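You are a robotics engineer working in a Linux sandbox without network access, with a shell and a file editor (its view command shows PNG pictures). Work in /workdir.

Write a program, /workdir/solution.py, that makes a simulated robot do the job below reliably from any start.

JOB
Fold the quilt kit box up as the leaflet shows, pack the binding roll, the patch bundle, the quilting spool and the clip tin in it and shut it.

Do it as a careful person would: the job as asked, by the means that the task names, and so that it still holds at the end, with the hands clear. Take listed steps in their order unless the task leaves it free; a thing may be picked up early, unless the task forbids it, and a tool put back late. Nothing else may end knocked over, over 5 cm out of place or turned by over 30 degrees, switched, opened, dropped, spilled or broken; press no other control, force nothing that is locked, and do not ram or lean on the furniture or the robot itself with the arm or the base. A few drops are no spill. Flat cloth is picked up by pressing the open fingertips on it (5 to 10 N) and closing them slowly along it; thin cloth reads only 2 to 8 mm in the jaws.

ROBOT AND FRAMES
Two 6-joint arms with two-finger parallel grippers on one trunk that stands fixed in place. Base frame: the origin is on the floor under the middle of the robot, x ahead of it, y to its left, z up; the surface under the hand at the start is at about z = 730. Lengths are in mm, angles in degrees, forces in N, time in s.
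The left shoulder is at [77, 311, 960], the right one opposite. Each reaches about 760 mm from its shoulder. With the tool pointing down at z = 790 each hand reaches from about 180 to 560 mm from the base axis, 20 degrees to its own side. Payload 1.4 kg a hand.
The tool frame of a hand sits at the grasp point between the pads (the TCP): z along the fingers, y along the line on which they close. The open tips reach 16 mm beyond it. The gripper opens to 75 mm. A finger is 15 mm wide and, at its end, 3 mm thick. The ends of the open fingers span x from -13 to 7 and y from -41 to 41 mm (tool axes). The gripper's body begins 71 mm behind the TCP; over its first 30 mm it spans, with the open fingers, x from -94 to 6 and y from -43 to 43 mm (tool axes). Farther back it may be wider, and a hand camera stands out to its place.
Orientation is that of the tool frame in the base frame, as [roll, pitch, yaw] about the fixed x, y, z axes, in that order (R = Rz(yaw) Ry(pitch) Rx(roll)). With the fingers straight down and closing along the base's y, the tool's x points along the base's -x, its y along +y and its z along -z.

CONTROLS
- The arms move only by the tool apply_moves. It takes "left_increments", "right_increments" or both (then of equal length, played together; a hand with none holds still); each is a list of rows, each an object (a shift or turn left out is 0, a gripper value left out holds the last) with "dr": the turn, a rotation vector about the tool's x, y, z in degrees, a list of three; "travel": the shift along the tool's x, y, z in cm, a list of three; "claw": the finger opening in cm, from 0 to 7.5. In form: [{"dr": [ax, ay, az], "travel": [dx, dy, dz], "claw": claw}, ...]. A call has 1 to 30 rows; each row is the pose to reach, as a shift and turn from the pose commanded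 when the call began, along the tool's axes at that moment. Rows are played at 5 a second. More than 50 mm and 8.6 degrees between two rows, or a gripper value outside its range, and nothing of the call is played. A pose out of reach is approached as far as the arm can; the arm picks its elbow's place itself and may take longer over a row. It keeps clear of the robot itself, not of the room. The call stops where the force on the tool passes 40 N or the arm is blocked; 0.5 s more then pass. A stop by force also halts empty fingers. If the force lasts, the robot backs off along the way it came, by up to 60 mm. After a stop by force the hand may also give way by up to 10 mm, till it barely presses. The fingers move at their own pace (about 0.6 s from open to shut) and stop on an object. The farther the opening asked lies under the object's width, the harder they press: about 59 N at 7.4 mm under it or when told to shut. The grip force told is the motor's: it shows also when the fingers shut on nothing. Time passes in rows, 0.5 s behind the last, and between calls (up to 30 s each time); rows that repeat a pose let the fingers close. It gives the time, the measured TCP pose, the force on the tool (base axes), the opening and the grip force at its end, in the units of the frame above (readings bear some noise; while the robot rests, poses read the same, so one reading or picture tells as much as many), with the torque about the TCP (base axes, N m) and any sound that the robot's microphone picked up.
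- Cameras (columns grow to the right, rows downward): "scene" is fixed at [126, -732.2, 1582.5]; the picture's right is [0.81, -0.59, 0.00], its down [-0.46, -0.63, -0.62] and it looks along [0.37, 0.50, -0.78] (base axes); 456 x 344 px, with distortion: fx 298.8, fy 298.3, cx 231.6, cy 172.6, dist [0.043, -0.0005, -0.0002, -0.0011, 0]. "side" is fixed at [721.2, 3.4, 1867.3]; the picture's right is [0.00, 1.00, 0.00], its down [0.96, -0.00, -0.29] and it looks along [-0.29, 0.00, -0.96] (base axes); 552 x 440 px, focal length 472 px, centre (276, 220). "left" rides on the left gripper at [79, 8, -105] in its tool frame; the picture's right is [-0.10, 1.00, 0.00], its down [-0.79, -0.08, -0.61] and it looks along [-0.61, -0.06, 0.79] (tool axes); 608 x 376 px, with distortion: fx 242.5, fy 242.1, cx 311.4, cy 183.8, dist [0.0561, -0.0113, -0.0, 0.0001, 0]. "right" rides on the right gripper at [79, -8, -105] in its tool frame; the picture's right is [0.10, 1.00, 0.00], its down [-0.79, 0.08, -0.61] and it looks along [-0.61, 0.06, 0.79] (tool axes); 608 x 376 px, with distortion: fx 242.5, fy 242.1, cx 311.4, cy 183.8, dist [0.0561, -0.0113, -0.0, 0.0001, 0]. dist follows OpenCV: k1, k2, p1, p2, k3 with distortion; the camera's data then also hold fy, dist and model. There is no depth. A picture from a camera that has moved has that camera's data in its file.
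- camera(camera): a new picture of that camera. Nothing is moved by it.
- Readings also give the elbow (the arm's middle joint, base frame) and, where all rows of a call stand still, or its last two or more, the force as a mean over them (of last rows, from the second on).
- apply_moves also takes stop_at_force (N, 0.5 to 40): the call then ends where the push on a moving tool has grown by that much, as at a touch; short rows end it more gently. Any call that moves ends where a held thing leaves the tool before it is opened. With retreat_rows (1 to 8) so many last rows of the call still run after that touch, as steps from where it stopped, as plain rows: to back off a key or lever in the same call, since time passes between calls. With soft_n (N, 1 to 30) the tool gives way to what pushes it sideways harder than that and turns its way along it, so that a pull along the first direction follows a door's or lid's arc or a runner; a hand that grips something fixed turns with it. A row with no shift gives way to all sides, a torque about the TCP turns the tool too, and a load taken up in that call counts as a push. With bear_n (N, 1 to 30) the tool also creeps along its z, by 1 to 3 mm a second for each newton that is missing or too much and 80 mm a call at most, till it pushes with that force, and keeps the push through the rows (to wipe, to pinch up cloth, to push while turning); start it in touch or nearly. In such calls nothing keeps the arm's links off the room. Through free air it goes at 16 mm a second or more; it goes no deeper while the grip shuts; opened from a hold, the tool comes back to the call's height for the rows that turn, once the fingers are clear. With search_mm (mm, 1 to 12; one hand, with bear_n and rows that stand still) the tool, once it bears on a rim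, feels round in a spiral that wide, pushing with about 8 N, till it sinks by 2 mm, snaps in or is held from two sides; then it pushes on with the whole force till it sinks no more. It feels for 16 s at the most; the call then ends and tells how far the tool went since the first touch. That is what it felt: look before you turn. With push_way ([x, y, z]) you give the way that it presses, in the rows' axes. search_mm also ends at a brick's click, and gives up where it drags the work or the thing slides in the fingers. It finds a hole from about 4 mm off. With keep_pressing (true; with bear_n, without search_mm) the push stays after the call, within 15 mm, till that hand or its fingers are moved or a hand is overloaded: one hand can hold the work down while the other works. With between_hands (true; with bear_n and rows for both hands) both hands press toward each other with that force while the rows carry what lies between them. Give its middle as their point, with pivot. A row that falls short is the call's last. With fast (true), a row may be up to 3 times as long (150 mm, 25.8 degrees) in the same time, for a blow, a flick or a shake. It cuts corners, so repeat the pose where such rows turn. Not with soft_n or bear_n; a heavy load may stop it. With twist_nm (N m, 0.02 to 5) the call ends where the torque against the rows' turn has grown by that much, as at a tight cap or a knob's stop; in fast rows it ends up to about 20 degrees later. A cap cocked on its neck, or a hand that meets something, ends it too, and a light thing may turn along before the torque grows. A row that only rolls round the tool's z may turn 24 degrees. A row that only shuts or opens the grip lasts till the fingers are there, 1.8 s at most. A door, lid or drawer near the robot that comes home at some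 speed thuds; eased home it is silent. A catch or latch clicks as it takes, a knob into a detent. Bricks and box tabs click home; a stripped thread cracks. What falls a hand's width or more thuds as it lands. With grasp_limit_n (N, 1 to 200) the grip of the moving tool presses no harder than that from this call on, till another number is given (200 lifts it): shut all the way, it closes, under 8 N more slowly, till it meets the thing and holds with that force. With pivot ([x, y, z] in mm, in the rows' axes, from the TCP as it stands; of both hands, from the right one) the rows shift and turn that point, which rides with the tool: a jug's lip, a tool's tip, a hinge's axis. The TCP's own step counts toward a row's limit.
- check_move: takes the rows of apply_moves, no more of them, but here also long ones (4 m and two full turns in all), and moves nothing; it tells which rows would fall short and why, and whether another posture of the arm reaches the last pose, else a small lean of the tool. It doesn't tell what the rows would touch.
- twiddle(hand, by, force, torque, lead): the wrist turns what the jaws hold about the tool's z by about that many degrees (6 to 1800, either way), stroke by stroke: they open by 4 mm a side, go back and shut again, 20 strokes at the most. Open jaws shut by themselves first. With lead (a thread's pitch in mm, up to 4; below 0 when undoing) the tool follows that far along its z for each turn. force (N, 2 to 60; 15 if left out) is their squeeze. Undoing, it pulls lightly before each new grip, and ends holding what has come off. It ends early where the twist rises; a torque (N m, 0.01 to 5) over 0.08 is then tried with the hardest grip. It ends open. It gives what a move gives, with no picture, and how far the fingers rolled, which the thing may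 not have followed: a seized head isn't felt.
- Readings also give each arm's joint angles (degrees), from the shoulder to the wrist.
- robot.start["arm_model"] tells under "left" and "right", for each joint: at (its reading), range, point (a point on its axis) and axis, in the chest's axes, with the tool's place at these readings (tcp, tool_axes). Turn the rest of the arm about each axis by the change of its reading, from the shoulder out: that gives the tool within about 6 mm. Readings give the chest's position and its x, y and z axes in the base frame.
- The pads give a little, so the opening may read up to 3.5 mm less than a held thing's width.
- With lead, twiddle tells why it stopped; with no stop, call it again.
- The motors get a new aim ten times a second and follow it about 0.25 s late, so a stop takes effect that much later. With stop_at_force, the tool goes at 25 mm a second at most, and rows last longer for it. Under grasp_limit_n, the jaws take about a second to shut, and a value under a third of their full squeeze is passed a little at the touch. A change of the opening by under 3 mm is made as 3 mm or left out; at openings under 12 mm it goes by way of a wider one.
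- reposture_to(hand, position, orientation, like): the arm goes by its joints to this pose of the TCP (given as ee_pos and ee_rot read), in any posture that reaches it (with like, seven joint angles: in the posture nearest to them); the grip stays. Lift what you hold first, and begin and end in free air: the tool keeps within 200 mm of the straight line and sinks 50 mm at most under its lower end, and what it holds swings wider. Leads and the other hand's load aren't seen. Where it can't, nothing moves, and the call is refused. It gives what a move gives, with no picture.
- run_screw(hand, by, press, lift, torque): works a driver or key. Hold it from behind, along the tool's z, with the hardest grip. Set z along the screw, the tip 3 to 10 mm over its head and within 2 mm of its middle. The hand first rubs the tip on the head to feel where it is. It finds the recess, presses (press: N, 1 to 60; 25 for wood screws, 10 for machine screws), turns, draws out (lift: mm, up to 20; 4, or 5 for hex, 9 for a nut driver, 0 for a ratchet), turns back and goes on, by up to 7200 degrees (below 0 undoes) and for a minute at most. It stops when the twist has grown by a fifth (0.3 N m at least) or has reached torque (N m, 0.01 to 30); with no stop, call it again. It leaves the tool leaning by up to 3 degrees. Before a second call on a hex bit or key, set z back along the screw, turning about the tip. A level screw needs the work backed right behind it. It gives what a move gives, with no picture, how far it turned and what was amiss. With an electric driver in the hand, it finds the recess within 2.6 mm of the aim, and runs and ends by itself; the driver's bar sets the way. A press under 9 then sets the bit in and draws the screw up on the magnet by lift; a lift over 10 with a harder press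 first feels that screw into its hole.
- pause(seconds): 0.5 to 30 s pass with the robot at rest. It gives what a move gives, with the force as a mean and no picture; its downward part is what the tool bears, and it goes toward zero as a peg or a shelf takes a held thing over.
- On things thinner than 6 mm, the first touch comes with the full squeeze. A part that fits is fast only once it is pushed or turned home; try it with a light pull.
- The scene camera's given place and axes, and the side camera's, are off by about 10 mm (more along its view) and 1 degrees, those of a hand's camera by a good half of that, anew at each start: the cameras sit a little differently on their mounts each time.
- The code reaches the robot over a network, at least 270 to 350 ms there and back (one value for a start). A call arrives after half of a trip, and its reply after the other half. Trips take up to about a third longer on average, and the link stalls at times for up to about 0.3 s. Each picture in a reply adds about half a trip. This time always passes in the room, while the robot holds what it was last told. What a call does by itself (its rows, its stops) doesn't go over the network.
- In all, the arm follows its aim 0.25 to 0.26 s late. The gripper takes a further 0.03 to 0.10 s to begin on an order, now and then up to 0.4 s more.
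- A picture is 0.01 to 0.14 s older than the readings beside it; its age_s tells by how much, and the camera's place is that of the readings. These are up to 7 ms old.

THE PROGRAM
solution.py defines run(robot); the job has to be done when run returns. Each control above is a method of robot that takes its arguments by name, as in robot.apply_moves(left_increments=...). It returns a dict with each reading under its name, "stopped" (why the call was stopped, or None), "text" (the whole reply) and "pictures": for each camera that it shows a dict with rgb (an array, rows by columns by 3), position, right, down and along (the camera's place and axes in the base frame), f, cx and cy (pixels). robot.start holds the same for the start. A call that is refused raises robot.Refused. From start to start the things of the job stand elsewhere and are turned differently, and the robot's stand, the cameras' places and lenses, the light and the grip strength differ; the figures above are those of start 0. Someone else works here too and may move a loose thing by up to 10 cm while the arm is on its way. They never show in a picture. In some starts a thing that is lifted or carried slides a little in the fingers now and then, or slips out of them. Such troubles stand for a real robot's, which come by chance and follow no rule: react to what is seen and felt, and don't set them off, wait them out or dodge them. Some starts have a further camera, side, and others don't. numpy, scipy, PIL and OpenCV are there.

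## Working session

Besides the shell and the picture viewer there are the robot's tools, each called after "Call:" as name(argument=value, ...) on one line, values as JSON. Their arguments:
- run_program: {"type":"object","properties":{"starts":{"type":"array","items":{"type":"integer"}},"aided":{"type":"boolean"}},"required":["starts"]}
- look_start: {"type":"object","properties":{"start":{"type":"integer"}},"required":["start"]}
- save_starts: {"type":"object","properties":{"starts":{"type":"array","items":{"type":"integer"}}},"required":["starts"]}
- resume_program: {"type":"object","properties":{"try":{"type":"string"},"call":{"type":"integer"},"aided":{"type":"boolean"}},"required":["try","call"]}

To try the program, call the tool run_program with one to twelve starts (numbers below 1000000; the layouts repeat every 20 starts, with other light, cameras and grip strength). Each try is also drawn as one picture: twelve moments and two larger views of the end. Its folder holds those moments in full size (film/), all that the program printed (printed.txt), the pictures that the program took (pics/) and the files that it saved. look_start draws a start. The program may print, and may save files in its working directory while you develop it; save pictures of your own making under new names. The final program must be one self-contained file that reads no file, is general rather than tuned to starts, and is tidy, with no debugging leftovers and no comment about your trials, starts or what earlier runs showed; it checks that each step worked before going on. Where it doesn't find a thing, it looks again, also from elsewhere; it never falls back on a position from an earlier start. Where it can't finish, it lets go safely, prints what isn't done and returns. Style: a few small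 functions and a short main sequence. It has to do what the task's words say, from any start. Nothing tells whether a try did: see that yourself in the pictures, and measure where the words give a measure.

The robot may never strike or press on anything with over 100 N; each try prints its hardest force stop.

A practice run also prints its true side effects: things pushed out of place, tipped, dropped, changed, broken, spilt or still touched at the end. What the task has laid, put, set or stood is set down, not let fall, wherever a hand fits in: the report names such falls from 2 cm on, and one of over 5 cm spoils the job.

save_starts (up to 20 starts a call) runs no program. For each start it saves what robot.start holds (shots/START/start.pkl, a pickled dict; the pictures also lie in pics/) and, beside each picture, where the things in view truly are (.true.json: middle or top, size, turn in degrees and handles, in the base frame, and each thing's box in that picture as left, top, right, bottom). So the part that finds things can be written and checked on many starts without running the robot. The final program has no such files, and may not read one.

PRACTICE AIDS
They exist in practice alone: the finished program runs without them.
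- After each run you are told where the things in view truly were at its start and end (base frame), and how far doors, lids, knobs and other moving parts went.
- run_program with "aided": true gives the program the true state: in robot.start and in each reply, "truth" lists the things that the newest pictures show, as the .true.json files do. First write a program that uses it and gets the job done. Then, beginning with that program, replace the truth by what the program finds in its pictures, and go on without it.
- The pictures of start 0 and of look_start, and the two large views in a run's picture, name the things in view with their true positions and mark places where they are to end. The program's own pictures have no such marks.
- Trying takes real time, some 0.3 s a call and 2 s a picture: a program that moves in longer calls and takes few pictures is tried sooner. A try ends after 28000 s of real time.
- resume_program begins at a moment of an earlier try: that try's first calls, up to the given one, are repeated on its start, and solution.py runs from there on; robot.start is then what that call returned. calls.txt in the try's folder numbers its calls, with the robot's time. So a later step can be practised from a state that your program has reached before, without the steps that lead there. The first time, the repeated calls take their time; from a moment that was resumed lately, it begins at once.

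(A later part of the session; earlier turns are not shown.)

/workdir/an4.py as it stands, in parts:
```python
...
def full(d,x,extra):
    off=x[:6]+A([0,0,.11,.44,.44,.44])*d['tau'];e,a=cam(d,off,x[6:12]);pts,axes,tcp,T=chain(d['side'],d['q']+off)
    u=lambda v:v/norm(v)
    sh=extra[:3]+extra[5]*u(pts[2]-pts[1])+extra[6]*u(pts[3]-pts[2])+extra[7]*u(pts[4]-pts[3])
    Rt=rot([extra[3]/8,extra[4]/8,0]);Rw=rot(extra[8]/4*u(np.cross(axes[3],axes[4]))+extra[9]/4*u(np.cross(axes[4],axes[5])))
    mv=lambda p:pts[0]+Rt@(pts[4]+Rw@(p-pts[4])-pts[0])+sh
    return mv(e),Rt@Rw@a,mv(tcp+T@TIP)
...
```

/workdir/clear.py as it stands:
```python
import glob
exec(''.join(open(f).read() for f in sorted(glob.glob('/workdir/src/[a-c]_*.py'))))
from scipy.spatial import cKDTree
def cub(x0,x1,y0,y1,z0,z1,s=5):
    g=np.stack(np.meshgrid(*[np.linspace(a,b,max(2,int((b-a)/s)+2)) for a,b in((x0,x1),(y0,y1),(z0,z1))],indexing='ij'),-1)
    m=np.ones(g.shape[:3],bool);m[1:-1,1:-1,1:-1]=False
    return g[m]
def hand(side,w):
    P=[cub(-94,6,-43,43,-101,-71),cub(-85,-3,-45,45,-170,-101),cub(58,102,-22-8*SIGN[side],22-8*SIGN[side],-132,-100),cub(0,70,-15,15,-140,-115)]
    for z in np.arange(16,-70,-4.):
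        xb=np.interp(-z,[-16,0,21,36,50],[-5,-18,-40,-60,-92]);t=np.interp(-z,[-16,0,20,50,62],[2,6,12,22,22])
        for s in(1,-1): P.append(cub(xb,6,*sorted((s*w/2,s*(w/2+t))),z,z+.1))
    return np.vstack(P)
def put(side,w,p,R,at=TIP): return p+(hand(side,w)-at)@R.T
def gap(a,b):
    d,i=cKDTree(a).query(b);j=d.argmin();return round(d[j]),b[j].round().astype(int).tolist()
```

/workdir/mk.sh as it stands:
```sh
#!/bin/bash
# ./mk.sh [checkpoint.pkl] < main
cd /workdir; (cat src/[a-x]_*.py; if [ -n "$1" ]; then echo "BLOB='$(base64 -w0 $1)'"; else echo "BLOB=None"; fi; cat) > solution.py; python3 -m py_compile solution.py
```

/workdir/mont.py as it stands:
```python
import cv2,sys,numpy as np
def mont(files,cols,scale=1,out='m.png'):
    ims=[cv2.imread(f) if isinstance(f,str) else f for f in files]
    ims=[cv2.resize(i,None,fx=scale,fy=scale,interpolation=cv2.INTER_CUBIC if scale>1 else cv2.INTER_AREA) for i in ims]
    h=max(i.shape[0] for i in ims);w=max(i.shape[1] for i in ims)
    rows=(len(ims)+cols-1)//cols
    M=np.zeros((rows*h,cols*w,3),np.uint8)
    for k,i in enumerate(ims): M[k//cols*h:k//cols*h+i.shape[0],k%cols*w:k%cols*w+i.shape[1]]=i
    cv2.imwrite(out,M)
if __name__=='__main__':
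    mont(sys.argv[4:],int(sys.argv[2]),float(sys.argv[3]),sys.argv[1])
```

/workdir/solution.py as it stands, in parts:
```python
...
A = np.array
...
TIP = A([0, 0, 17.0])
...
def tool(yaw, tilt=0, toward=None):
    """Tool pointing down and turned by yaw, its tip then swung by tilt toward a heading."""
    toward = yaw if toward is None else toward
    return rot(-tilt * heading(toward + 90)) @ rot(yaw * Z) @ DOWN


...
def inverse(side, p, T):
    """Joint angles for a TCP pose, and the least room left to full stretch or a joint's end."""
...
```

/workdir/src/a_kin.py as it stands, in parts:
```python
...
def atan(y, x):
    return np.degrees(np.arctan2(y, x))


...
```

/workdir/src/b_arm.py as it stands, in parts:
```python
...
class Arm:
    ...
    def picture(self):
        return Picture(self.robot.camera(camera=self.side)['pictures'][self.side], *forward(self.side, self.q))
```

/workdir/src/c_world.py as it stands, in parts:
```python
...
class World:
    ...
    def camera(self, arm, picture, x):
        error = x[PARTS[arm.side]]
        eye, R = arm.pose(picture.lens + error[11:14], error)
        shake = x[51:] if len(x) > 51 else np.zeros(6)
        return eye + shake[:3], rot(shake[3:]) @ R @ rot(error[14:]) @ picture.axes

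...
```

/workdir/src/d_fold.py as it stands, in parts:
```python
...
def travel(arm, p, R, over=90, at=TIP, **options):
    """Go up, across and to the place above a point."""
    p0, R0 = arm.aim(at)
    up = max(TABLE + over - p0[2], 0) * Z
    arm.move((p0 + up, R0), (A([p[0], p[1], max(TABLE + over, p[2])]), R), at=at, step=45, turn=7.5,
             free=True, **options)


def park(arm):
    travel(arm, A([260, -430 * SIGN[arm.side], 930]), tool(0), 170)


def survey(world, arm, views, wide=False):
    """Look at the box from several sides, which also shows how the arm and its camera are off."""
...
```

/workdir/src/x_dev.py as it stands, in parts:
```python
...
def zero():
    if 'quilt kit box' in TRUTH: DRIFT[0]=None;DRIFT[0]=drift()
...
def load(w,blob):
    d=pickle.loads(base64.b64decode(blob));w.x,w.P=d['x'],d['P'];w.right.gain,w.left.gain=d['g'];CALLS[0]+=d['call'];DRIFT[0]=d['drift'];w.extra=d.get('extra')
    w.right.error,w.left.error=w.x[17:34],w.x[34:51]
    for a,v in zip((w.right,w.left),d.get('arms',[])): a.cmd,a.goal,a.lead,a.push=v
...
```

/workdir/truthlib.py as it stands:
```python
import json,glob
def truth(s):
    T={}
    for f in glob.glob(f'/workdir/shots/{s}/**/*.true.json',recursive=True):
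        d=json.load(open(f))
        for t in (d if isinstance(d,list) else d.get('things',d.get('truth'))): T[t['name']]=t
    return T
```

```bash
cd /workdir && cat > e.py <<E
from clear import *
for t in (20,25,30):
  for by in (-110,-138):
    print(t,by,[[round(inverse('left',A([bx+x,by+y,738])-tool(yaw,t)@TIP,tool(yaw,t))[1]) for x in(-40,40) for y in(-35,31)] for bx,yaw in((375,-90),(375,-60),(350,-90))])
E
python3 e.py; sed -n '/^def main/,$p' runs/042_start16/solution.py
```

```text
20 -110 [[51, 61, 2, 48], [56, 66, 12, 56], [54, 64, 18, 52]]
20 -138 [[28, 57, -19, 30], [35, 62, -10, 41], [41, 60, -4, 47]]
25 -110 [[60, 68, 19, 55], [64, 74, 34, 64], [63, 72, 36, 60]]
25 -138 [[47, 65, -1, 46], [57, 70, 12, 60], [59, 68, 15, 56]]
30 -110 [[65, 69, 36, 63], [67, 69, 56, 67], [67, 70, 53, 67]]
30 -138 [[60, 70, 16, 59], [62, 73, 34, 63], [63, 71, 32, 63]]
def main(w):
    R,L=w.right,w.left
    park(L)
    survey(w,R,[((-90,0,200),tool(0)),((-70,-30,120),tool(75)),((-30,60,110),tool(-70,25,10)),((-50,-70,110),tool(10,30,80)),((-30,10,110),tool(-30,25,-60))],True);zero()
    b=w.box;goal=Box([np.clip(b.centre[0],360,385)-10,np.clip(b.centre[1],-260,-220)],0)
    mark(w,'survey')
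    raise_flap(w,R,'side-',-20,1,goal);mark(w,'near')
    raise_flap(w,R,'side+',20,-1);mark(w,'far')
    lift_flap(w,R,'inner',-25,1,22);mark(w,'inner')
    travel(R,w.box(-20,-200,130),tool(0))
    survey(w,L,[((-90,190,170),tool(-30,10,-60)),((-30,170,120),tool(30,30,-70)),((-20,190,120),tool(-80,25,-50)),((-60,120,120),tool(0,35,-90))]);mark(w,'left')
    b=w.box;p=b(0,40,3);hold(L,p,slant(L,[p],-70,35))
    fold_ear(w,R,'back ear+',150,90,15,-70)
    fold_ear(w,R,'back ear-',150,90,15,-60)
    let_go(L);L.move((b(0,160,120),L.aim()[1]));mark(w,'back')
```

```bash
cd /workdir && ./mk.sh <<E
def main(w):
    R,L=w.right,w.left
    park(L)
    survey(w,R,[((-90,0,200),tool(0)),((-70,-30,120),tool(75)),((-30,60,110),tool(-70,25,10))],True);zero()
    park(R)
    survey(w,L,[((-90,190,170),tool(-30,10,-60)),((-30,170,120),tool(30,30,-70)),((-20,190,120),tool(-80,25,-50))])
    S=[]
    def shot(name):
        p=L.picture();e,a=w.camera(L,p,w.x)
        S.append(dict(name=name,rgb=p.rgb.astype('u1'),focal=p.focal,middle=p.middle,eye=e,axes=a,truth={k:dict(v) for k,v in TRUTH.items() if k in('binding roll','quilting spool','patch bundle','clip tin','parts board')}))
    for p,Q in (((310,170,1050),tool(0)),((420,170,1040),tool(0,15))):
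        travel(L,A(p),Q,claw=75);shot('over')
    for k in ('binding roll','quilting spool','patch bundle','clip tin'):
        c=A(TRUTH[k]['centre']);az=atan(c[1]-300,c[0]-60)
        Q=tool(az-10 if c[0]>380 else -75,27)
        travel(L,c-70*Q[:,2],Q,60);shot(k)
    pickle.dump(S,open('shots.pkl','wb'))
E
```

```text
(no output)
```

Call:
run_program(starts=[1,4,11,14,19,28], aided=true)

```text
start 1: the program ran to its end; ended at 56 s after 28 calls; force stops 0; side effects: none; picture: runs/090_start1/film.png
truly, at the start (base frame, mm): quilt kit box middle [365.0, -74.0, 731.0], turned -171.0 degrees; binding roll middle [280.0, 193.0, 753.0], turned -12.0 degrees; quilt kit box inside top [365.0, -75.0, 733.0], turned -171.0 degrees; patch bundle middle [368.0, 301.0, 749.0], turned -8.0 degrees; quilting spool middle [356.0, 205.0, 755.0], turned -12.0 degrees; clip tin middle [295.0, 294.0, 747.0], turned -15.0 degrees; parts board middle [324.0, 247.0, 734.0], turned -12.0 degrees; quilt kit box right side middle [248.0, -93.0, 731.0], turned to 0.0 degrees (shut 90.0, open 0.0); quilt kit box right front ear middle [230.0, 15.0, 731.0], turned to -0.0 degrees (shut 90.0, open 0.0); quilt kit box front wall middle [347.0, 34.0, 731.0], turned to -0.0 degrees (shut 90.0, open 0.0); quilt kit box wall top middle [342.0, 62.0, 731.0], turned to -0.0 degrees (shut 90.0, open 0.0); quilt kit box inner wall middle [338.0, 90.0, 731.0], turned to -0.0 degrees (shut 90.0, open 0.0); quilt kit box right back ear middle [266.0, -200.0, 731.0], turned to 0.0 degrees (shut 90.0, open 0.0); quilt kit box back wall middle [383.0, -181.0, 731.0], turned to -0.0 degrees (shut 90.0, open 0.0); quilt kit box left side middle [482.0, -54.0, 731.0],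 turned to 0.0 degrees (shut 90.0, open 0.0); quilt kit box left front ear middle [464.0, 54.0, 731.0], turned to -0.0 degrees (shut 90.0, open 0.0)
truly, at the end (base frame, mm): quilt kit box middle [365.0, -74.0, 731.0], turned -171.0 degrees; binding roll middle [280.0, 193.0, 753.0], turned -12.0 degrees; quilt kit box inside top [365.0, -75.0, 733.0], turned -171.0 degrees; patch bundle middle [368.0, 301.0, 749.0], turned -8.0 degrees; quilting spool middle [356.0, 205.0, 755.0], turned -12.0 degrees; clip tin middle [295.0, 294.0, 747.0], turned -15.0 degrees; parts board middle [324.0, 247.0, 734.0], turned -12.0 degrees; quilt kit box right lid wing middle [294.0, -305.0, 731.0], turned to 0.0 degrees (shut 90.0, open 0.0); quilt kit box inner wall middle [338.0, 90.0, 731.0], turned to -0.0 degrees (shut 90.0, open 0.0); quilt kit box lid flap middle [416.0, -382.0, 731.0], turned to 0.0 degrees (shut 90.0, open 0.0); quilt kit box wall top middle [342.0, 62.0, 731.0], turned to -0.0 degrees (shut 90.0, open 0.0); quilt kit box lid middle [400.0, -284.0, 731.0], turned to 0.0 degrees (shut 90.0, open 0.0); quilt kit box right back ear middle [266.0, -200.0, 731.0], turned to 0.0 degrees (shut 90.0, open 0.0); quilt kit box front wall middle [347.0, 34.0, 731.0], turned to -0.0 degrees (shut 90.0, open 0.0); quilt kit box right front ear middle [230.0, 15.0, 731.0], turned to -0.0 degrees (shut 90.0, open 0.0); quilt kit box left front ear middle [464.0, 54.0, 731.0], turned to -0.0 degrees (shut 90.0, open 0.0)
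truly, parts that move: quilt kit box right side turns from 90 (shut) to 0 (open) degrees: 0 at the start, 0 to 0 on the way, 0 at the end; quilt kit box right front ear turns from 90 (shut) to 0 (open) degrees: -0 at the start, -0 to -0 on the way, -0 at the end; quilt kit box front wall turns from 90 (shut) to 0 (open) degrees: -0 at the start, -0 to -0 on the way, -0 at the end; quilt kit box wall top turns from 90 (shut) to 0 (open) degrees: -0 at the start, -0 to -0 on the way, -0 at the end; quilt kit box inner wall turns from 90 (shut) to 0 (open) degrees: -0 at the start, -0 to -0 on the way, -0 at the end; quilt kit box right back ear turns from 90 (shut) to 0 (open) degrees: 0 at the start, 0 to 0 on the way, 0 at the end; quilt kit box back wall turns from 90 (shut) to 0 (open) degrees: -0 at the start, -0 to -0 on the way, -0 at the end; quilt kit box left side turns from 90 (shut) to 0 (open) degrees: 0 at the start, 0 to 0 on the way, 0 at the end

start 4: the program ran to its end; ended at 37 s after 16 calls; force stops 0; side effects: none; picture: runs/090_start4/film.png
truly, at the start (base frame, mm): quilt kit box middle [360.0, -199.0, 731.0], turned 173.0 degrees; binding roll middle [342.0, 88.0, 753.0], turned 45.0 degrees; quilt kit box inside top [360.0, -200.0, 733.0], turned 173.0 degrees; patch bundle middle [300.0, 221.0, 749.0], turned 49.0 degrees; quilting spool middle [374.0, 158.0, 755.0], turned 45.0 degrees; clip tin middle [266.0, 157.0, 747.0], turned 42.0 degrees; parts board middle [321.0, 155.0, 734.0], turned 45.0 degrees; quilt kit box right side middle [242.0, -184.0, 731.0], turned to 0.0 degrees (shut 90.0, open 0.0); quilt kit box right front ear middle [256.0, -75.0, 731.0], turned to -0.0 degrees (shut 90.0,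 open 0.0); quilt kit box front wall middle [373.0, -90.0, 731.0], turned to -0.0 degrees (shut 90.0, open 0.0); quilt kit box wall top middle [377.0, -62.0, 731.0], turned to -0.0 degrees (shut 90.0, open 0.0); quilt kit box inner wall middle [380.0, -34.0, 731.0], turned to -0.0 degrees (shut 90.0, open 0.0); quilt kit box right back ear middle [230.0, -292.0, 731.0], turned to 0.0 degrees (shut 90.0, open 0.0); quilt kit box back wall middle [347.0, -307.0, 731.0], turned to -0.0 degrees (shut 90.0, open 0.0); quilt kit box left side middle [478.0, -213.0, 731.0], turned to 0.0 degrees (shut 90.0, open 0.0); quilt kit box left front ear middle [491.0, -104.0, 731.0], turned to -0.0 degrees (shut 90.0, open 0.0)
truly, at the end (base frame, mm): quilt kit box middle [360.0, -199.0, 731.0], turned 173.0 degrees; binding roll middle [342.0, 88.0, 753.0], turned 45.0 degrees; quilt kit box inside top [360.0, -200.0, 733.0], turned 173.0 degrees; patch bundle middle [300.0, 221.0, 749.0], turned 49.0 degrees; quilting spool middle [374.0, 158.0, 755.0], turned 45.0 degrees; clip tin middle [266.0, 157.0, 747.0], turned 42.0 degrees; quilt kit box inner wall middle [380.0, -34.0, 731.0], turned to -0.0 degrees (shut 90.0, open 0.0); quilt kit box wall top middle [377.0, -62.0, 731.0], turned to -0.0 degrees (shut 90.0, open 0.0); quilt kit box front wall middle [373.0, -90.0, 731.0], turned to -0.0 degrees (shut 90.0, open 0.0); quilt kit box right front ear middle [256.0, -75.0, 731.0], turned to -0.0 degrees (shut 90.0, open 0.0); parts board middle [321.0, 155.0, 734.0], turned 45.0 degrees; quilt kit box left front ear middle [491.0, -104.0, 731.0], turned to -0.0 degrees (shut 90.0, open 0.0); quilt kit box right lid wing middle [227.0, -401.0, 731.0], turned to 0.0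 degrees (shut 90.0, open 0.0); quilt kit box lid middle [335.0, -410.0, 731.0], turned to 0.0 degrees (shut 90.0, open 0.0); quilt kit box lid flap middle [323.0, -509.0, 731.0], turned to 0.0 degrees (shut 90.0, open 0.0); quilt kit box right side middle [242.0, -184.0, 731.0], turned to 0.0 degrees (shut 90.0, open 0.0)
truly, parts that move: quilt kit box right side turns from 90 (shut) to 0 (open) degrees: 0 at the start, 0 to 0 on the way, 0 at the end; quilt kit box right front ear turns from 90 (shut) to 0 (open) degrees: -0 at the start, -0 to -0 on the way, -0 at the end; quilt kit box front wall turns from 90 (shut) to 0 (open) degrees: -0 at the start, -0 to -0 on the way, -0 at the end; quilt kit box wall top turns from 90 (shut) to 0 (open) degrees: -0 at the start, -0 to -0 on the way, -0 at the end; quilt kit box inner wall turns from 90 (shut) to 0 (open) degrees: -0 at the start, -0 to -0 on the way, -0 at the end; quilt kit box right back ear turns from 90 (shut) to 0 (open) degrees: 0 at the start, 0 to 0 on the way, 0 at the end; quilt kit box back wall turns from 90 (shut) to 0 (open) degrees: -0 at the start, -0 to -0 on the way, -0 at the end; quilt kit box left side turns from 90 (shut) to 0 (open) degrees: 0 at the start, 0 to 0 on the way, 0 at the end
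FAILED the box is not to be seen

start 11: the program ran to its end; ended at 53 s after 28 calls; force stops 0; side effects: none; picture: runs/090_start11/film.png
truly, at the start (base frame, mm): quilt kit box middle [354.0, -296.0, 731.0], turned -174.0 degrees; binding roll middle [389.0, 32.0, 753.0], turned 100.0 degrees; quilt kit box inside top [354.0, -298.0, 733.0], turned -174.0 degrees; patch bundle middle [256.0, 74.0, 749.0], turned 104.0 degrees; quilting spool middle [350.0, 99.0, 755.0], turned 100.0 degrees; clip tin middle [290.0, 9.0, 747.0], turned 97.0 degrees; parts board middle [323.0, 53.0, 734.0], turned 100.0 degrees; quilt kit box front wall middle [342.0, -187.0, 731.0], turned to -0.0 degrees (shut 90.0, open 0.0); quilt kit box wall top middle [340.0, -159.0, 731.0], turned to -0.0 degrees (shut 90.0, open 0.0); quilt kit box inner wall middle [337.0, -131.0, 731.0], turned to -0.0 degrees (shut 90.0, open 0.0); quilt kit box right front ear middle [224.0, -198.0, 731.0], turned to -0.0 degrees (shut 90.0, open 0.0); quilt kit box left front ear middle [460.0, -174.0, 731.0], turned to -0.0 degrees (shut 90.0, open 0.0); quilt kit box right side middle [235.0, -308.0, 731.0], turned to 0.0 degrees (shut 90.0, open 0.0); quilt kit box left side middle [472.0, -284.0, 731.0], turned to 0.0 degrees (shut 90.0, open 0.0); quilt kit box back wall middle [365.0, -405.0, 731.0], turned to -0.0 degrees (shut 90.0, open 0.0); quilt kit box right back ear middle [247.0, -416.0, 731.0], turned to 0.0 degrees (shut 90.0, open 0.0)
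truly, at the end (base frame, mm): quilt kit box middle [354.0, -296.0, 731.0], turned -174.0 degrees; binding roll middle [389.0, 32.0, 753.0], turned 100.0 degrees; quilt kit box inside top [354.0, -298.0, 733.0], turned -174.0 degrees; patch bundle middle [256.0, 74.0, 749.0], turned 104.0 degrees; quilting spool middle [350.0, 99.0, 755.0], turned 100.0 degrees; clip tin middle [290.0, 9.0, 747.0], turned 97.0 degrees; parts board middle [323.0, 53.0, 734.0], turned 100.0 degrees; quilt kit box inner wall middle [337.0, -131.0, 731.0], turned to -0.0 degrees (shut 90.0, open 0.0); quilt kit box right back ear middle [247.0, -416.0, 731.0], turned to 0.0 degrees (shut 90.0, open 0.0); quilt kit box right lid wing middle [268.0, -522.0, 731.0], turned to 0.0 degrees (shut 90.0, open 0.0); quilt kit box wall top middle [340.0, -159.0, 731.0], turned to -0.0 degrees (shut 90.0, open 0.0); quilt kit box back wall middle [365.0, -405.0, 731.0], turned to -0.0 degrees (shut 90.0, open 0.0); quilt kit box right side middle [235.0, -308.0, 731.0], turned to 0.0 degrees (shut 90.0, open 0.0); quilt kit box lid middle [375.0, -508.0, 731.0], turned to 0.0 degrees (shut 90.0, open 0.0); quilt kit box front wall middle [342.0, -187.0, 731.0], turned to -0.0 degrees (shut 90.0, open 0.0); quilt kit box right front ear middle [224.0, -198.0, 731.0], turned to -0.0 degrees (shut 90.0, open 0.0)
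truly, parts that move: quilt kit box front wall turns from 90 (shut) to 0 (open) degrees: -0 at the start, -0 to -0 on the way, -0 at the end; quilt kit box wall top turns from 90 (shut) to 0 (open) degrees: -0 at the start, -0 to -0 on the way, -0 at the end; quilt kit box inner wall turns from 90 (shut) to 0 (open) degrees: -0 at the start, -0 to -0 on the way, -0 at the end; quilt kit box right front ear turns from 90 (shut) to 0 (open) degrees: -0 at the start, -0 to -0 on the way, -0 at the end; quilt kit box left front ear turns from 90 (shut) to 0 (open) degrees: -0 at the start, -0 to -0 on the way, -0 at the end; quilt kit box right side turns from 90 (shut) to 0 (open) degrees: 0 at the start, 0 to 0 on the way, 0 at the end; quilt kit box left side turns from 90 (shut) to 0 (open) degrees: 0 at the start, 0 to 0 on the way, 0 at the end; quilt kit box back wall turns from 90 (shut) to 0 (open) degrees: -0 at the start, -0 to -0 on the way, -0 at the end

start 14: the program ran to its end; ended at 53 s after 28 calls; force stops 0; side effects: none; picture: runs/090_start14/film.png
truly, at the start (base frame, mm): quilt kit box middle [467.0, -165.0, 731.0], turned 171.0 degrees; binding roll middle [611.0, 184.0, 753.0], turned 73.0 degrees; quilt kit box inside top [467.0, -167.0, 733.0], turned 171.0 degrees; patch bundle middle [511.0, 281.0, 749.0], turned 77.0 degrees; quilting spool middle [606.0, 261.0, 755.0], turned 73.0 degrees; clip tin middle [512.0, 208.0, 747.0], turned 70.0 degrees; quilt kit box right side middle [350.0, -147.0, 731.0], turned to 0.0 degrees (shut 90.0, open 0.0); quilt kit box right front ear middle [367.0, -39.0, 731.0], turned to -0.0 degrees (shut 90.0, open 0.0); quilt kit box right back ear middle [333.0, -255.0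, 731.0], turned to 0.0 degrees (shut 90.0, open 0.0); quilt kit box front wall middle [484.0, -57.0, 731.0], turned to -0.0 degrees (shut 90.0, open 0.0); quilt kit box wall top middle [488.0, -29.0, 731.0], turned to -0.0 degrees (shut 90.0, open 0.0); quilt kit box back wall middle [450.0, -273.0, 731.0], turned to -0.0 degrees (shut 90.0, open 0.0); quilt kit box inner wall middle [493.0, -2.0, 731.0], turned to -0.0 degrees (shut 90.0, open 0.0); quilt kit box right lid wing middle [327.0, -363.0, 731.0], turned to 0.0 degrees (shut 90.0, open 0.0); quilt kit box left side middle [584.0, -184.0, 731.0], turned to 0.0 degrees (shut 90.0, open 0.0); quilt kit box lid middle [434.0, -376.0, 731.0], turned to 0.0 degrees (shut 90.0, open 0.0)
truly, at the end (base frame, mm): quilt kit box middle [467.0, -165.0, 731.0], turned 171.0 degrees; binding roll middle [611.0, 184.0, 753.0], turned 73.0 degrees; quilt kit box inside top [467.0, -167.0, 733.0], turned 171.0 degrees; patch bundle middle [511.0, 281.0, 749.0], turned 77.0 degrees; quilting spool middle [606.0, 261.0, 755.0], turned 73.0 degrees; clip tin middle [512.0, 208.0, 747.0], turned 70.0 degrees; parts board middle [561.0, 233.0, 734.0], turned 73.0 degrees; quilt kit box right lid wing middle [327.0, -363.0, 731.0], turned to 0.0 degrees (shut 90.0, open 0.0); quilt kit box inner wall middle [493.0, -2.0, 731.0], turned to -0.0 degrees (shut 90.0, open 0.0); quilt kit box wall top middle [488.0, -29.0, 731.0], turned to -0.0 degrees (shut 90.0, open 0.0); quilt kit box lid flap middle [419.0, -474.0, 731.0], turned to 0.0 degrees (shut 90.0, open 0.0); quilt kit box lid middle [434.0, -376.0, 731.0], turned to 0.0 degrees (shut 90.0, open 0.0); quilt kit box right back ear middle [333.0, -255.0, 731.0],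 turned to 0.0 degrees (shut 90.0, open 0.0); quilt kit box front wall middle [484.0, -57.0, 731.0], turned to -0.0 degrees (shut 90.0, open 0.0); quilt kit box right front ear middle [367.0, -39.0, 731.0], turned to -0.0 degrees (shut 90.0, open 0.0); quilt kit box back wall middle [450.0, -273.0, 731.0], turned to -0.0 degrees (shut 90.0, open 0.0)
truly, parts that move: quilt kit box right side turns from 90 (shut) to 0 (open) degrees: 0 at the start, 0 to 0 on the way, 0 at the end; quilt kit box right front ear turns from 90 (shut) to 0 (open) degrees: -0 at the start, -0 to -0 on the way, -0 at the end; quilt kit box right back ear turns from 90 (shut) to 0 (open) degrees: 0 at the start, 0 to 0 on the way, 0 at the end; quilt kit box front wall turns from 90 (shut) to 0 (open) degrees: -0 at the start, -0 to -0 on the way, -0 at the end; quilt kit box wall top turns from 90 (shut) to 0 (open) degrees: -0 at the start, -0 to -0 on the way, -0 at the end; quilt kit box back wall turns from 90 (shut) to 0 (open) degrees: -0 at the start, -0 to -0 on the way, -0 at the end; quilt kit box inner wall turns from 90 (shut) to 0 (open) degrees: -0 at the start, -0 to -0 on the way, -0 at the end; quilt kit box right lid wing turns from 90 (shut) to 0 (open) degrees: 0 at the start, 0 to 0 on the way, 0 at the end

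start 19: the program ran to its end; ended at 52 s after 28 calls; force stops 0; side effects: none; picture: runs/090_start19/film.png
truly, at the start (base frame, mm): quilt kit box middle [472.0, -255.0, 731.0], turned -169.0 degrees; binding roll middle [512.0, 194.0, 753.0], turned -118.0 degrees; quilt kit box inside top [472.0, -257.0, 733.0], turned -169.0 degrees; patch bundle middle [592.0, 80.0, 749.0], turned -114.0 degrees; quilting spool middle [503.0, 118.0, 755.0], turned -118.0 degrees; clip tin middle [605.0, 152.0, 747.0], turned -121.0 degrees; quilt kit box right front ear middle [334.0, -170.0, 731.0], turned to -0.0 degrees (shut 90.0, open 0.0); quilt kit box inner wall middle [440.0, -92.0, 731.0], turned to -0.0 degrees (shut 90.0, open 0.0); quilt kit box wall top middle [445.0, -120.0, 731.0], turned to -0.0 degrees (shut 90.0, open 0.0); quilt kit box right side middle [355.0, -278.0, 731.0], turned to 0.0 degrees (shut 90.0, open 0.0); quilt kit box front wall middle [450.0, -148.0, 731.0], turned to -0.0 degrees (shut 90.0, open 0.0); quilt kit box right back ear middle [376.0, -384.0, 731.0], turned to 0.0 degrees (shut 90.0, open 0.0); quilt kit box left front ear middle [567.0, -124.0, 731.0], turned to -0.0 degrees (shut 90.0, open 0.0); quilt kit box back wall middle [493.0, -362.0, 731.0], turned to -0.0 degrees (shut 90.0, open 0.0)
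truly, at the end (base frame, mm): quilt kit box middle [472.0, -255.0, 731.0], turned -169.0 degrees; binding roll middle [512.0, 194.0, 753.0], turned -118.0 degrees; quilt kit box inside top [472.0, -257.0, 733.0], turned -169.0 degrees; patch bundle middle [592.0, 80.0, 749.0], turned -114.0 degrees; quilting spool middle [503.0, 118.0, 755.0], turned -118.0 degrees; clip tin middle [605.0, 152.0, 747.0], turned -121.0 degrees; parts board middle [552.0, 137.0, 734.0], turned -118.0 degrees; quilt kit box right back ear middle [376.0, -384.0, 731.0], turned to 0.0 degrees (shut 90.0, open 0.0); quilt kit box right lid wing middle [407.0, -488.0, 731.0], turned to 0.0 degrees (shut 90.0, open 0.0); quilt kit box right side middle [355.0, -278.0, 731.0], turned to 0.0 degrees (shut 90.0, open 0.0); quilt kit box inner wall middle [440.0, -92.0, 731.0], turned to -0.0 degrees (shut 90.0, open 0.0); quilt kit box left front ear middle [567.0, -124.0, 731.0], turned to -0.0 degrees (shut 90.0, open 0.0); quilt kit box back wall middle [493.0, -362.0, 731.0], turned to -0.0 degrees (shut 90.0, open 0.0); quilt kit box lid middle [513.0, -464.0, 731.0], turned to 0.0 degrees (shut 90.0, open 0.0); quilt kit box wall top middle [445.0, -120.0, 731.0], turned to -0.0 degrees (shut 90.0, open 0.0); quilt kit box right front ear middle [334.0, -170.0, 731.0], turned to -0.0 degrees (shut 90.0, open 0.0)
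truly, parts that move: quilt kit box right front ear turns from 90 (shut) to 0 (open) degrees: -0 at the start, -0 to -0 on the way, -0 at the end; quilt kit box inner wall turns from 90 (shut) to 0 (open) degrees: -0 at the start, -0 to -0 on the way, -0 at the end; quilt kit box wall top turns from 90 (shut) to 0 (open) degrees: -0 at the start, -0 to -0 on the way, -0 at the end; quilt kit box right side turns from 90 (shut) to 0 (open) degrees: 0 at the start, 0 to 0 on the way, 0 at the end; quilt kit box front wall turns from 90 (shut) to 0 (open) degrees: -0 at the start, -0 to -0 on the way, -0 at the end; quilt kit box right back ear turns from 90 (shut) to 0 (open) degrees: 0 at the start, 0 to 0 on the way, 0 at the end; quilt kit box left front ear turns from 90 (shut) to 0 (open) degrees: -0 at the start, -0 to -0 on the way, -0 at the end; quilt kit box back wall turns from 90 (shut) to 0 (open) degrees: -0 at the start, -0 to -0 on the way, -0 at the end

start 28: the program ran to its end; ended at 36 s after 16 calls; force stops 0; side effects: none; picture: runs/090_start28/film.png
truly, at the start (base frame, mm): quilt kit box middle [470.0, -60.0, 731.0], turned 167.0 degrees; binding roll middle [412.0, 268.0, 753.0], turned -42.0 degrees; quilt kit box inside top [469.0, -61.0, 733.0], turned 167.0 degrees; patch bundle middle [543.0, 318.0, 749.0], turned -38.0 degrees; quilting spool middle [484.0, 240.0, 755.0], turned -42.0 degrees; clip tin middle [476.0, 348.0, 747.0], turned -45.0 degrees; quilt kit box right side middle [354.0, -33.0, 731.0], turned to 0.0 degrees (shut 90.0, open 0.0); quilt kit box right front ear middle [379.0, 74.0, 731.0], turned to -0.0 degrees (shut 90.0, open 0.0); quilt kit box right back ear middle [330.0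, -139.0, 731.0], turned to 0.0 degrees (shut 90.0, open 0.0); parts board middle [477.0, 293.0, 734.0], turned -42.0 degrees; quilt kit box front wall middle [494.0, 47.0, 731.0], turned to -0.0 degrees (shut 90.0, open 0.0); quilt kit box back wall middle [445.0, -166.0, 731.0], turned to -0.0 degrees (shut 90.0, open 0.0); quilt kit box right lid wing middle [315.0, -246.0, 731.0], turned to 0.0 degrees (shut 90.0, open 0.0); quilt kit box wall top middle [501.0, 75.0, 731.0], turned to -0.0 degrees (shut 90.0, open 0.0); quilt kit box inner wall middle [507.0, 102.0, 731.0], turned to -0.0 degrees (shut 90.0, open 0.0); quilt kit box lid middle [422.0, -267.0, 731.0], turned to 0.0 degrees (shut 90.0, open 0.0)
truly, at the end (base frame, mm): quilt kit box middle [470.0, -60.0, 731.0], turned 167.0 degrees; binding roll middle [412.0, 268.0, 753.0], turned -42.0 degrees; quilt kit box inside top [469.0, -61.0, 733.0], turned 167.0 degrees; patch bundle middle [543.0, 318.0, 749.0], turned -38.0 degrees; quilting spool middle [484.0, 240.0, 755.0], turned -42.0 degrees; clip tin middle [476.0, 348.0, 747.0], turned -45.0 degrees; quilt kit box inner wall middle [507.0, 102.0, 731.0], turned to -0.0 degrees (shut 90.0, open 0.0); quilt kit box right front ear middle [379.0, 74.0, 731.0], turned to -0.0 degrees (shut 90.0, open 0.0); quilt kit box wall top middle [501.0, 75.0, 731.0], turned to -0.0 degrees (shut 90.0, open 0.0); quilt kit box front wall middle [494.0, 47.0, 731.0], turned to -0.0 degrees (shut 90.0, open 0.0); parts board middle [477.0, 293.0, 734.0], turned -42.0 degrees; quilt kit box right side middle [354.0, -33.0, 731.0], turned to 0.0 degrees (shut 90.0, open 0.0); quilt kit box left front ear middle [610.0, 21.0, 731.0], turned to -0.0 degrees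 (shut 90.0, open 0.0); quilt kit box lid flap middle [399.0, -364.0, 731.0], turned to 0.0 degrees (shut 90.0, open 0.0); quilt kit box right lid wing middle [315.0, -246.0, 731.0], turned to 0.0 degrees (shut 90.0, open 0.0); quilt kit box left side middle [585.0, -86.0, 731.0], turned to 0.0 degrees (shut 90.0, open 0.0)
truly, parts that move: quilt kit box right side turns from 90 (shut) to 0 (open) degrees: 0 at the start, 0 to 0 on the way, 0 at the end; quilt kit box right front ear turns from 90 (shut) to 0 (open) degrees: -0 at the start, -0 to -0 on the way, -0 at the end; quilt kit box right back ear turns from 90 (shut) to 0 (open) degrees: 0 at the start, 0 to 0 on the way, 0 at the end; quilt kit box front wall turns from 90 (shut) to 0 (open) degrees: -0 at the start, -0 to -0 on the way, -0 at the end; quilt kit box back wall turns from 90 (shut) to 0 (open) degrees: -0 at the start, -0 to -0 on the way, -0 at the end; quilt kit box right lid wing turns from 90 (shut) to 0 (open) degrees: 0 at the start, 0 to 0 on the way, 0 at the end; quilt kit box wall top turns from 90 (shut) to 0 (open) degrees: -0 at the start, -0 to -0 on the way, -0 at the end; quilt kit box inner wall turns from 90 (shut) to 0 (open) degrees: -0 at the start, -0 to -0 on the way, -0 at the end
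FAILED the box is not to be seen
```

```bash
cd /workdir && for s in 4 28 11 19; do sed -e 's/  */ /g; s/\[ /[/g' runs/090_start$s/out.txt | cut -c1-130; done; python3 mont.py m.jpg 3 0.42 runs/090_start4/v01[2-6].jpg runs/090_start28/v01[2-6].jpg; cat > e.py <<E
import pickle,glob,numpy as np,cv2
from mont import mont
ims=[]
for f in sorted(glob.glob('runs/090*/shots.pkl')):
    S=pickle.load(open(f,'rb'))
    for s in S:
        k=s['name'] if s['name']!='over' else 'parts board'
        if k not in s['truth']: continue
        v=(np.array(s['truth'][k]['centre'])-s['eye'])@s['axes'];u=(v[:2]/v[2]*s['focal']+s['middle'])
        n=180 if k=='parts board' else 120
        im=cv2.resize(cv2.getRectSubPix(s['rgb'][...,::-1].copy(),(n,n),tuple(u.tolist())),(240,240),interpolation=cv2.INTER_CUBIC);ims.append(im)
mont(ims,6,1,'m.png')
E
python3 e.py
```

```text
5 look r 107 0 [353.1 -198.3 -7.2] moved [-66.9 -8.3 4.8] d [6.9 -0.7 0.3] 
7 look r 73 0 [353.5 -200.5 -6.2] moved [0.4 -2.3 1. ] d [6.5 1.5 -0.7] 
9 look r 83 0 [353. -199.9 -6.9] moved [-0.5 0.6 -0.6] d [7. 0.9 -0.1] 
12 look l 8 0 [352.5 -200. -7.1] moved [-0.5 -0.1 -0.3] d [0.5 0.1 0.3] 
12 look l 8 0 [344.2 -200.6 -9.3] moved [-8.8 -0.7 -2.4] d [8.8 0.7 2.4] 
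14 look l 0 0 [354.3 -200.9 -7.1] moved [1.4 -1. -0.2] d [-1.4 1. 0.2] 
14 look l 0 0 [352.9 -201.5 -7.7] moved [-0. -1.6 -0.8] d [0. 1.6 0.8] 
16 look l 0 0 [352.7 -199.7 -7.1] moved [-0.3 0.2 -0.2] d [0.3 -0.2 0.2] 
16 look l 0 0 [347.4 -199.6 -8.5] moved [-5.6 0.3 -1.7] d [5.6 -0.3 1.7] 
FAILED the box is not to be seen
5 look r 144 0 [466.8 -51.8 -11.1] moved [46.8 138.2 0.9] d [3.2 -8.2 -2.2] 
7 look r 75 0 [468.9 -55.8 -12.4] moved [2.1 -4. -1.3] d [1.1 -4.2 -0.9] 
9 look r 70 0 [467.7 -56.5 -12.8] moved [-1.2 -0.7 -0.4] d [2.3 -3.5 -0.5] 
12 look l 0 0 [466.6 -58. -13.1] moved [-1.2 -1.5 -0.2] d [1.2 1.5 0.2] 
12 look l 0 0 [449.6 -60.6 -16.7] moved [-18.1 -4.1 -3.9] d [18.1 4.1 3.9] 
14 look l 1 0 [466.8 -59.4 -13.2] moved [-1. -2.9 -0.3] d [1. 2.9 0.3] 
14 look l 1 0 [451.3 -64.3 -15.5] moved [-16.4 -7.8 -2.7] d [16.4 7.8 2.7] 
16 look l 0 0 [468.2 -58.4 -13.1] moved [0.5 -1.8 -0.3] d [-0.5 1.8 0.3] 
16 look l 0 0 [457.3 -62.3 -15.6] moved [-10.5 -5.8 -2.8] d [10.5 5.8 2.8] 
FAILED the box is not to be seen
5 look r 94 0 [365.2 -294.2 7.2] moved [-54.8 -104.2 19.2] d [-11.2 -1.8 -1.4] 
7 look r 98 0 [357.6 -294. 5.4] moved [-7.6 0.2 -1.8] d [-3.6 -2. 0.4] 
9 look r 108 0 [358.7 -294.5 5.1] moved [1.1 -0.5 -0.3] d [-4.7 -1.5 0.7] 
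12 look l 167 0 [355.2 -293.5 5.8] moved [-3.6 1. 0.7] d [3.6 -1. -0.7] 
14 look l 112 0 [354.8 -292.2 5.4] moved [-0.3 1.3 -0.4] d [3.9 -2.3 -0.3] 
16 look l 141 0 [354.6 -292.2 5.5] moved [-0.2 -0. 0.1] d [4.1 -2.3 -0.4] 
REACH left [310. 170. 1050.] [23.8 13.7 68.5 97.6 89.9 29.7] -9.38050714459635
REACH left [310. 170. 1050.] [23.8 13.7 68.5 97.6 89.9 29.7] -9.388036681036553
5 look r 147 0 [462.1 -242.2 16.3] moved [42.1 -52.2 28.3] d [9.9 -12.8 -5.3] 
7 look r 99 0 [457. -247.7 11.8] moved [-5.1 -5.5 -4.5] d [15. -7.3 -0.8] 
9 look r 99 0 [458.1 -246.9 11.8] moved [1.1 0.8 0. ] d [13.9 -8.1 -0.8] 
12 look l 154 0 [470.4 -251.8 11.2] moved [12.3 -4.9 -0.6] d [-12.3 4.9 0.6] 
14 look l 122 0 [470. -250.4 11.3] moved [-0.4 1.4 0.1] d [-11.9 3.5 0.5] 
16 look l 172 0 [470.1 -250.7 11.2] moved [0.1 -0.3 -0. ] d [-12. 3.8 0.6] 
REACH left [310. 170. 1050.] [22.9 18.1 62.8 101.8 88.9 22.9] -11.138985129548203
REACH left [310.2 169.9 1050. ] [22.9 18.1 62.8 101.8 88.9 22.9] -11.10534658668442
REACH left [420. 170. 1040.] [19.4 28.5 49.7 90.2 93.9 18.7] 0.23150149452840196
REACH left [420.2 170. 1040. ] [19.4 28.5 49.7 90.2 93.9 18.7] 0.2618317122317677
```

View /workdir/m.jpg

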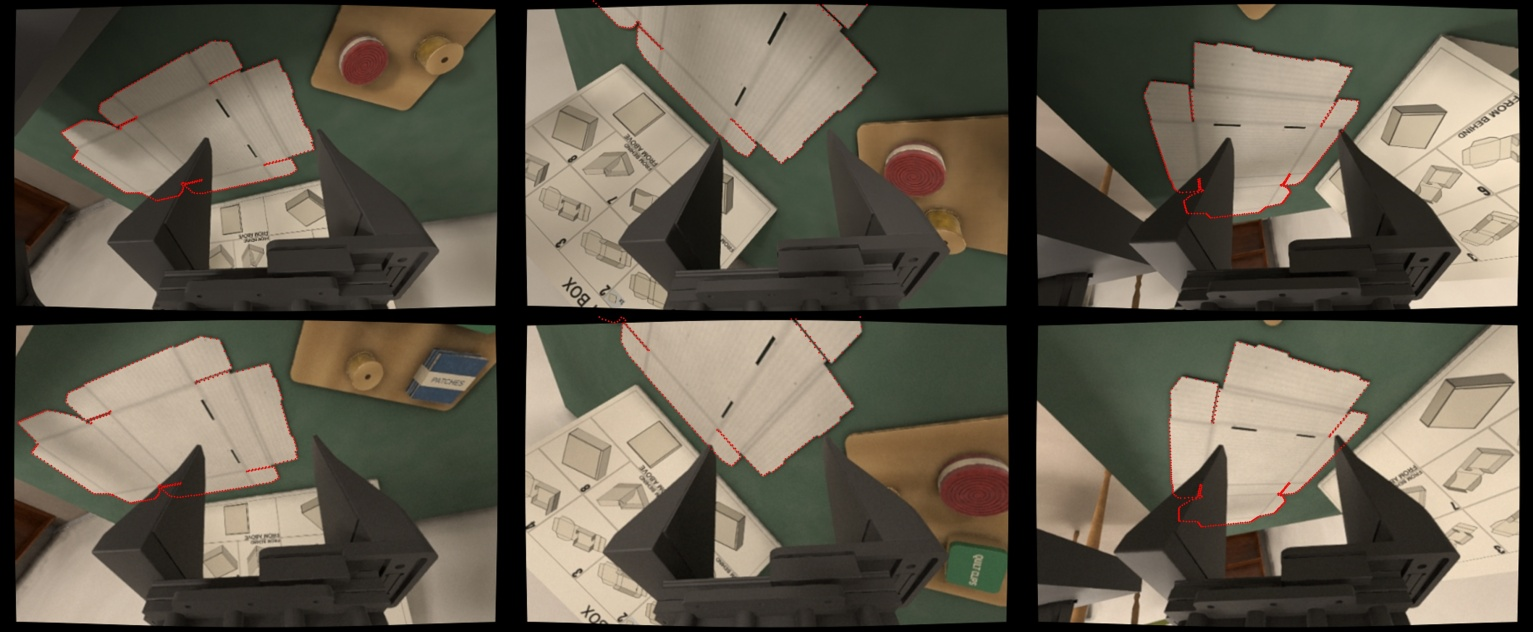

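View /workdir/m.png

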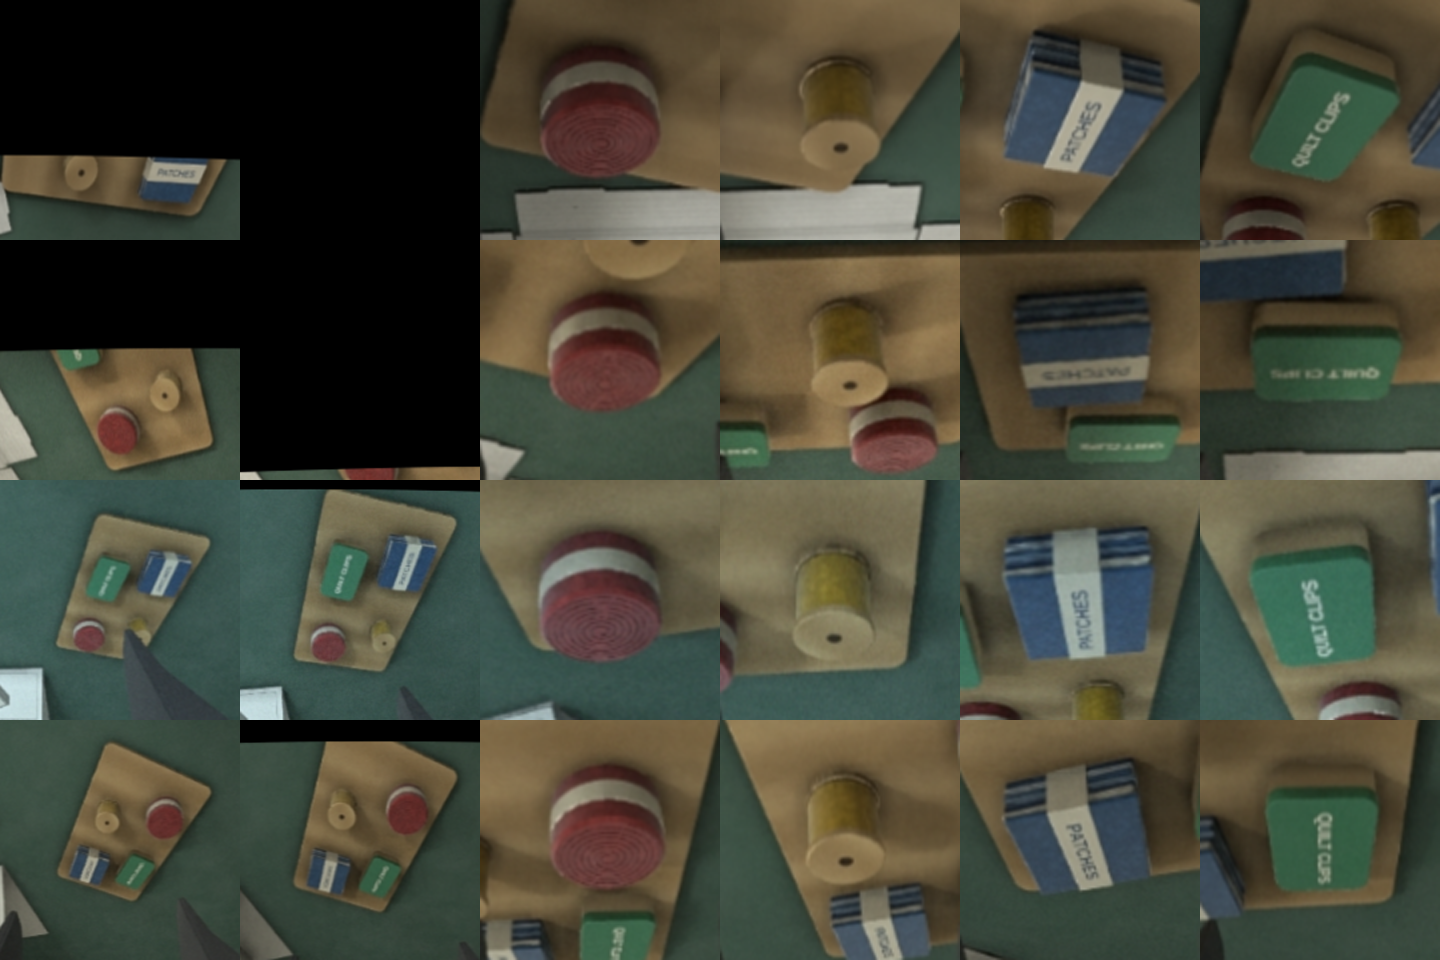

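```bash
cd /workdir && cat > e.py <<E
import json,glob,numpy as np,cv2
np.set_printoptions(precision=2,suppress=True,linewidth=200)
from truthlib import truth
def ch(c): return np.log([c[0]/c[1],c[2]/c[1]])
rows=[]
for s in range(20):
  T=truth(s)
  for cam in('left','right'):
    im=cv2.imread(f'shots/{s}/pics/000_{cam}.png')[...,::-1].astype(float);d=json.load(open(f'shots/{s}/pics/000_{cam}.json'))
    def at(p,n=4):
        v=(np.array(p)-d['position'])@np.c_[d['right'],d['down'],d['along']];u,w=(v[:2]/v[2]*d['f']+[d['cx'],d['cy']]).astype(int)
        return im[w-n:w+n,u-n:u+n].reshape(-1,3).mean(0) if 5<u<600 and 5<w<370 and v[2]>0 else np.full(3,np.nan)
    g=im[320:370,230:390].reshape(-1,3).mean(0)
    sm=cv2.resize(im,(76,47),interpolation=cv2.INTER_AREA).reshape(-1,3);n=sm/g
    m=(n[:,1]>1.2*n[:,0])&(n[:,1]>1.05*n[:,2]);t=np.median(np.log(sm[m][:,[0,2]]/sm[m][:,1:2]),0)
    c=at(T['quilt kit box']['centre']);c=c if c[1]>100 else c*np.nan
    rows.append(np.r_[ch(g),t-ch(g),ch(c)-ch(g),ch(c)-t,g[1],np.median(sm[m][:,1]),c[1],m.mean()])
r=np.array(rows);print('grip  table-grip card-grip card-table');print(np.nanmean(r,0));print(np.nanstd(r,0));print(np.nanmin(r,0));print(np.nanmax(r,0))
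E
python3 e.py
```

```text
grip  table-grip card-grip card-table
[  0.03  -0.07  -0.24  -0.13   0.    -0.02   0.25   0.1   56.32  69.09 163.63   0.34]
[ 0.06  0.05  0.01  0.01  0.01  0.02  0.01  0.01 16.29  9.17 24.89  0.05]
[ -0.13  -0.18  -0.27  -0.15  -0.01  -0.05   0.23   0.08  34.28  51.23 127.31   0.24]
[  0.18   0.05  -0.23  -0.1    0.02   0.01   0.28   0.13  99.88  90.75 219.91   0.45]
```

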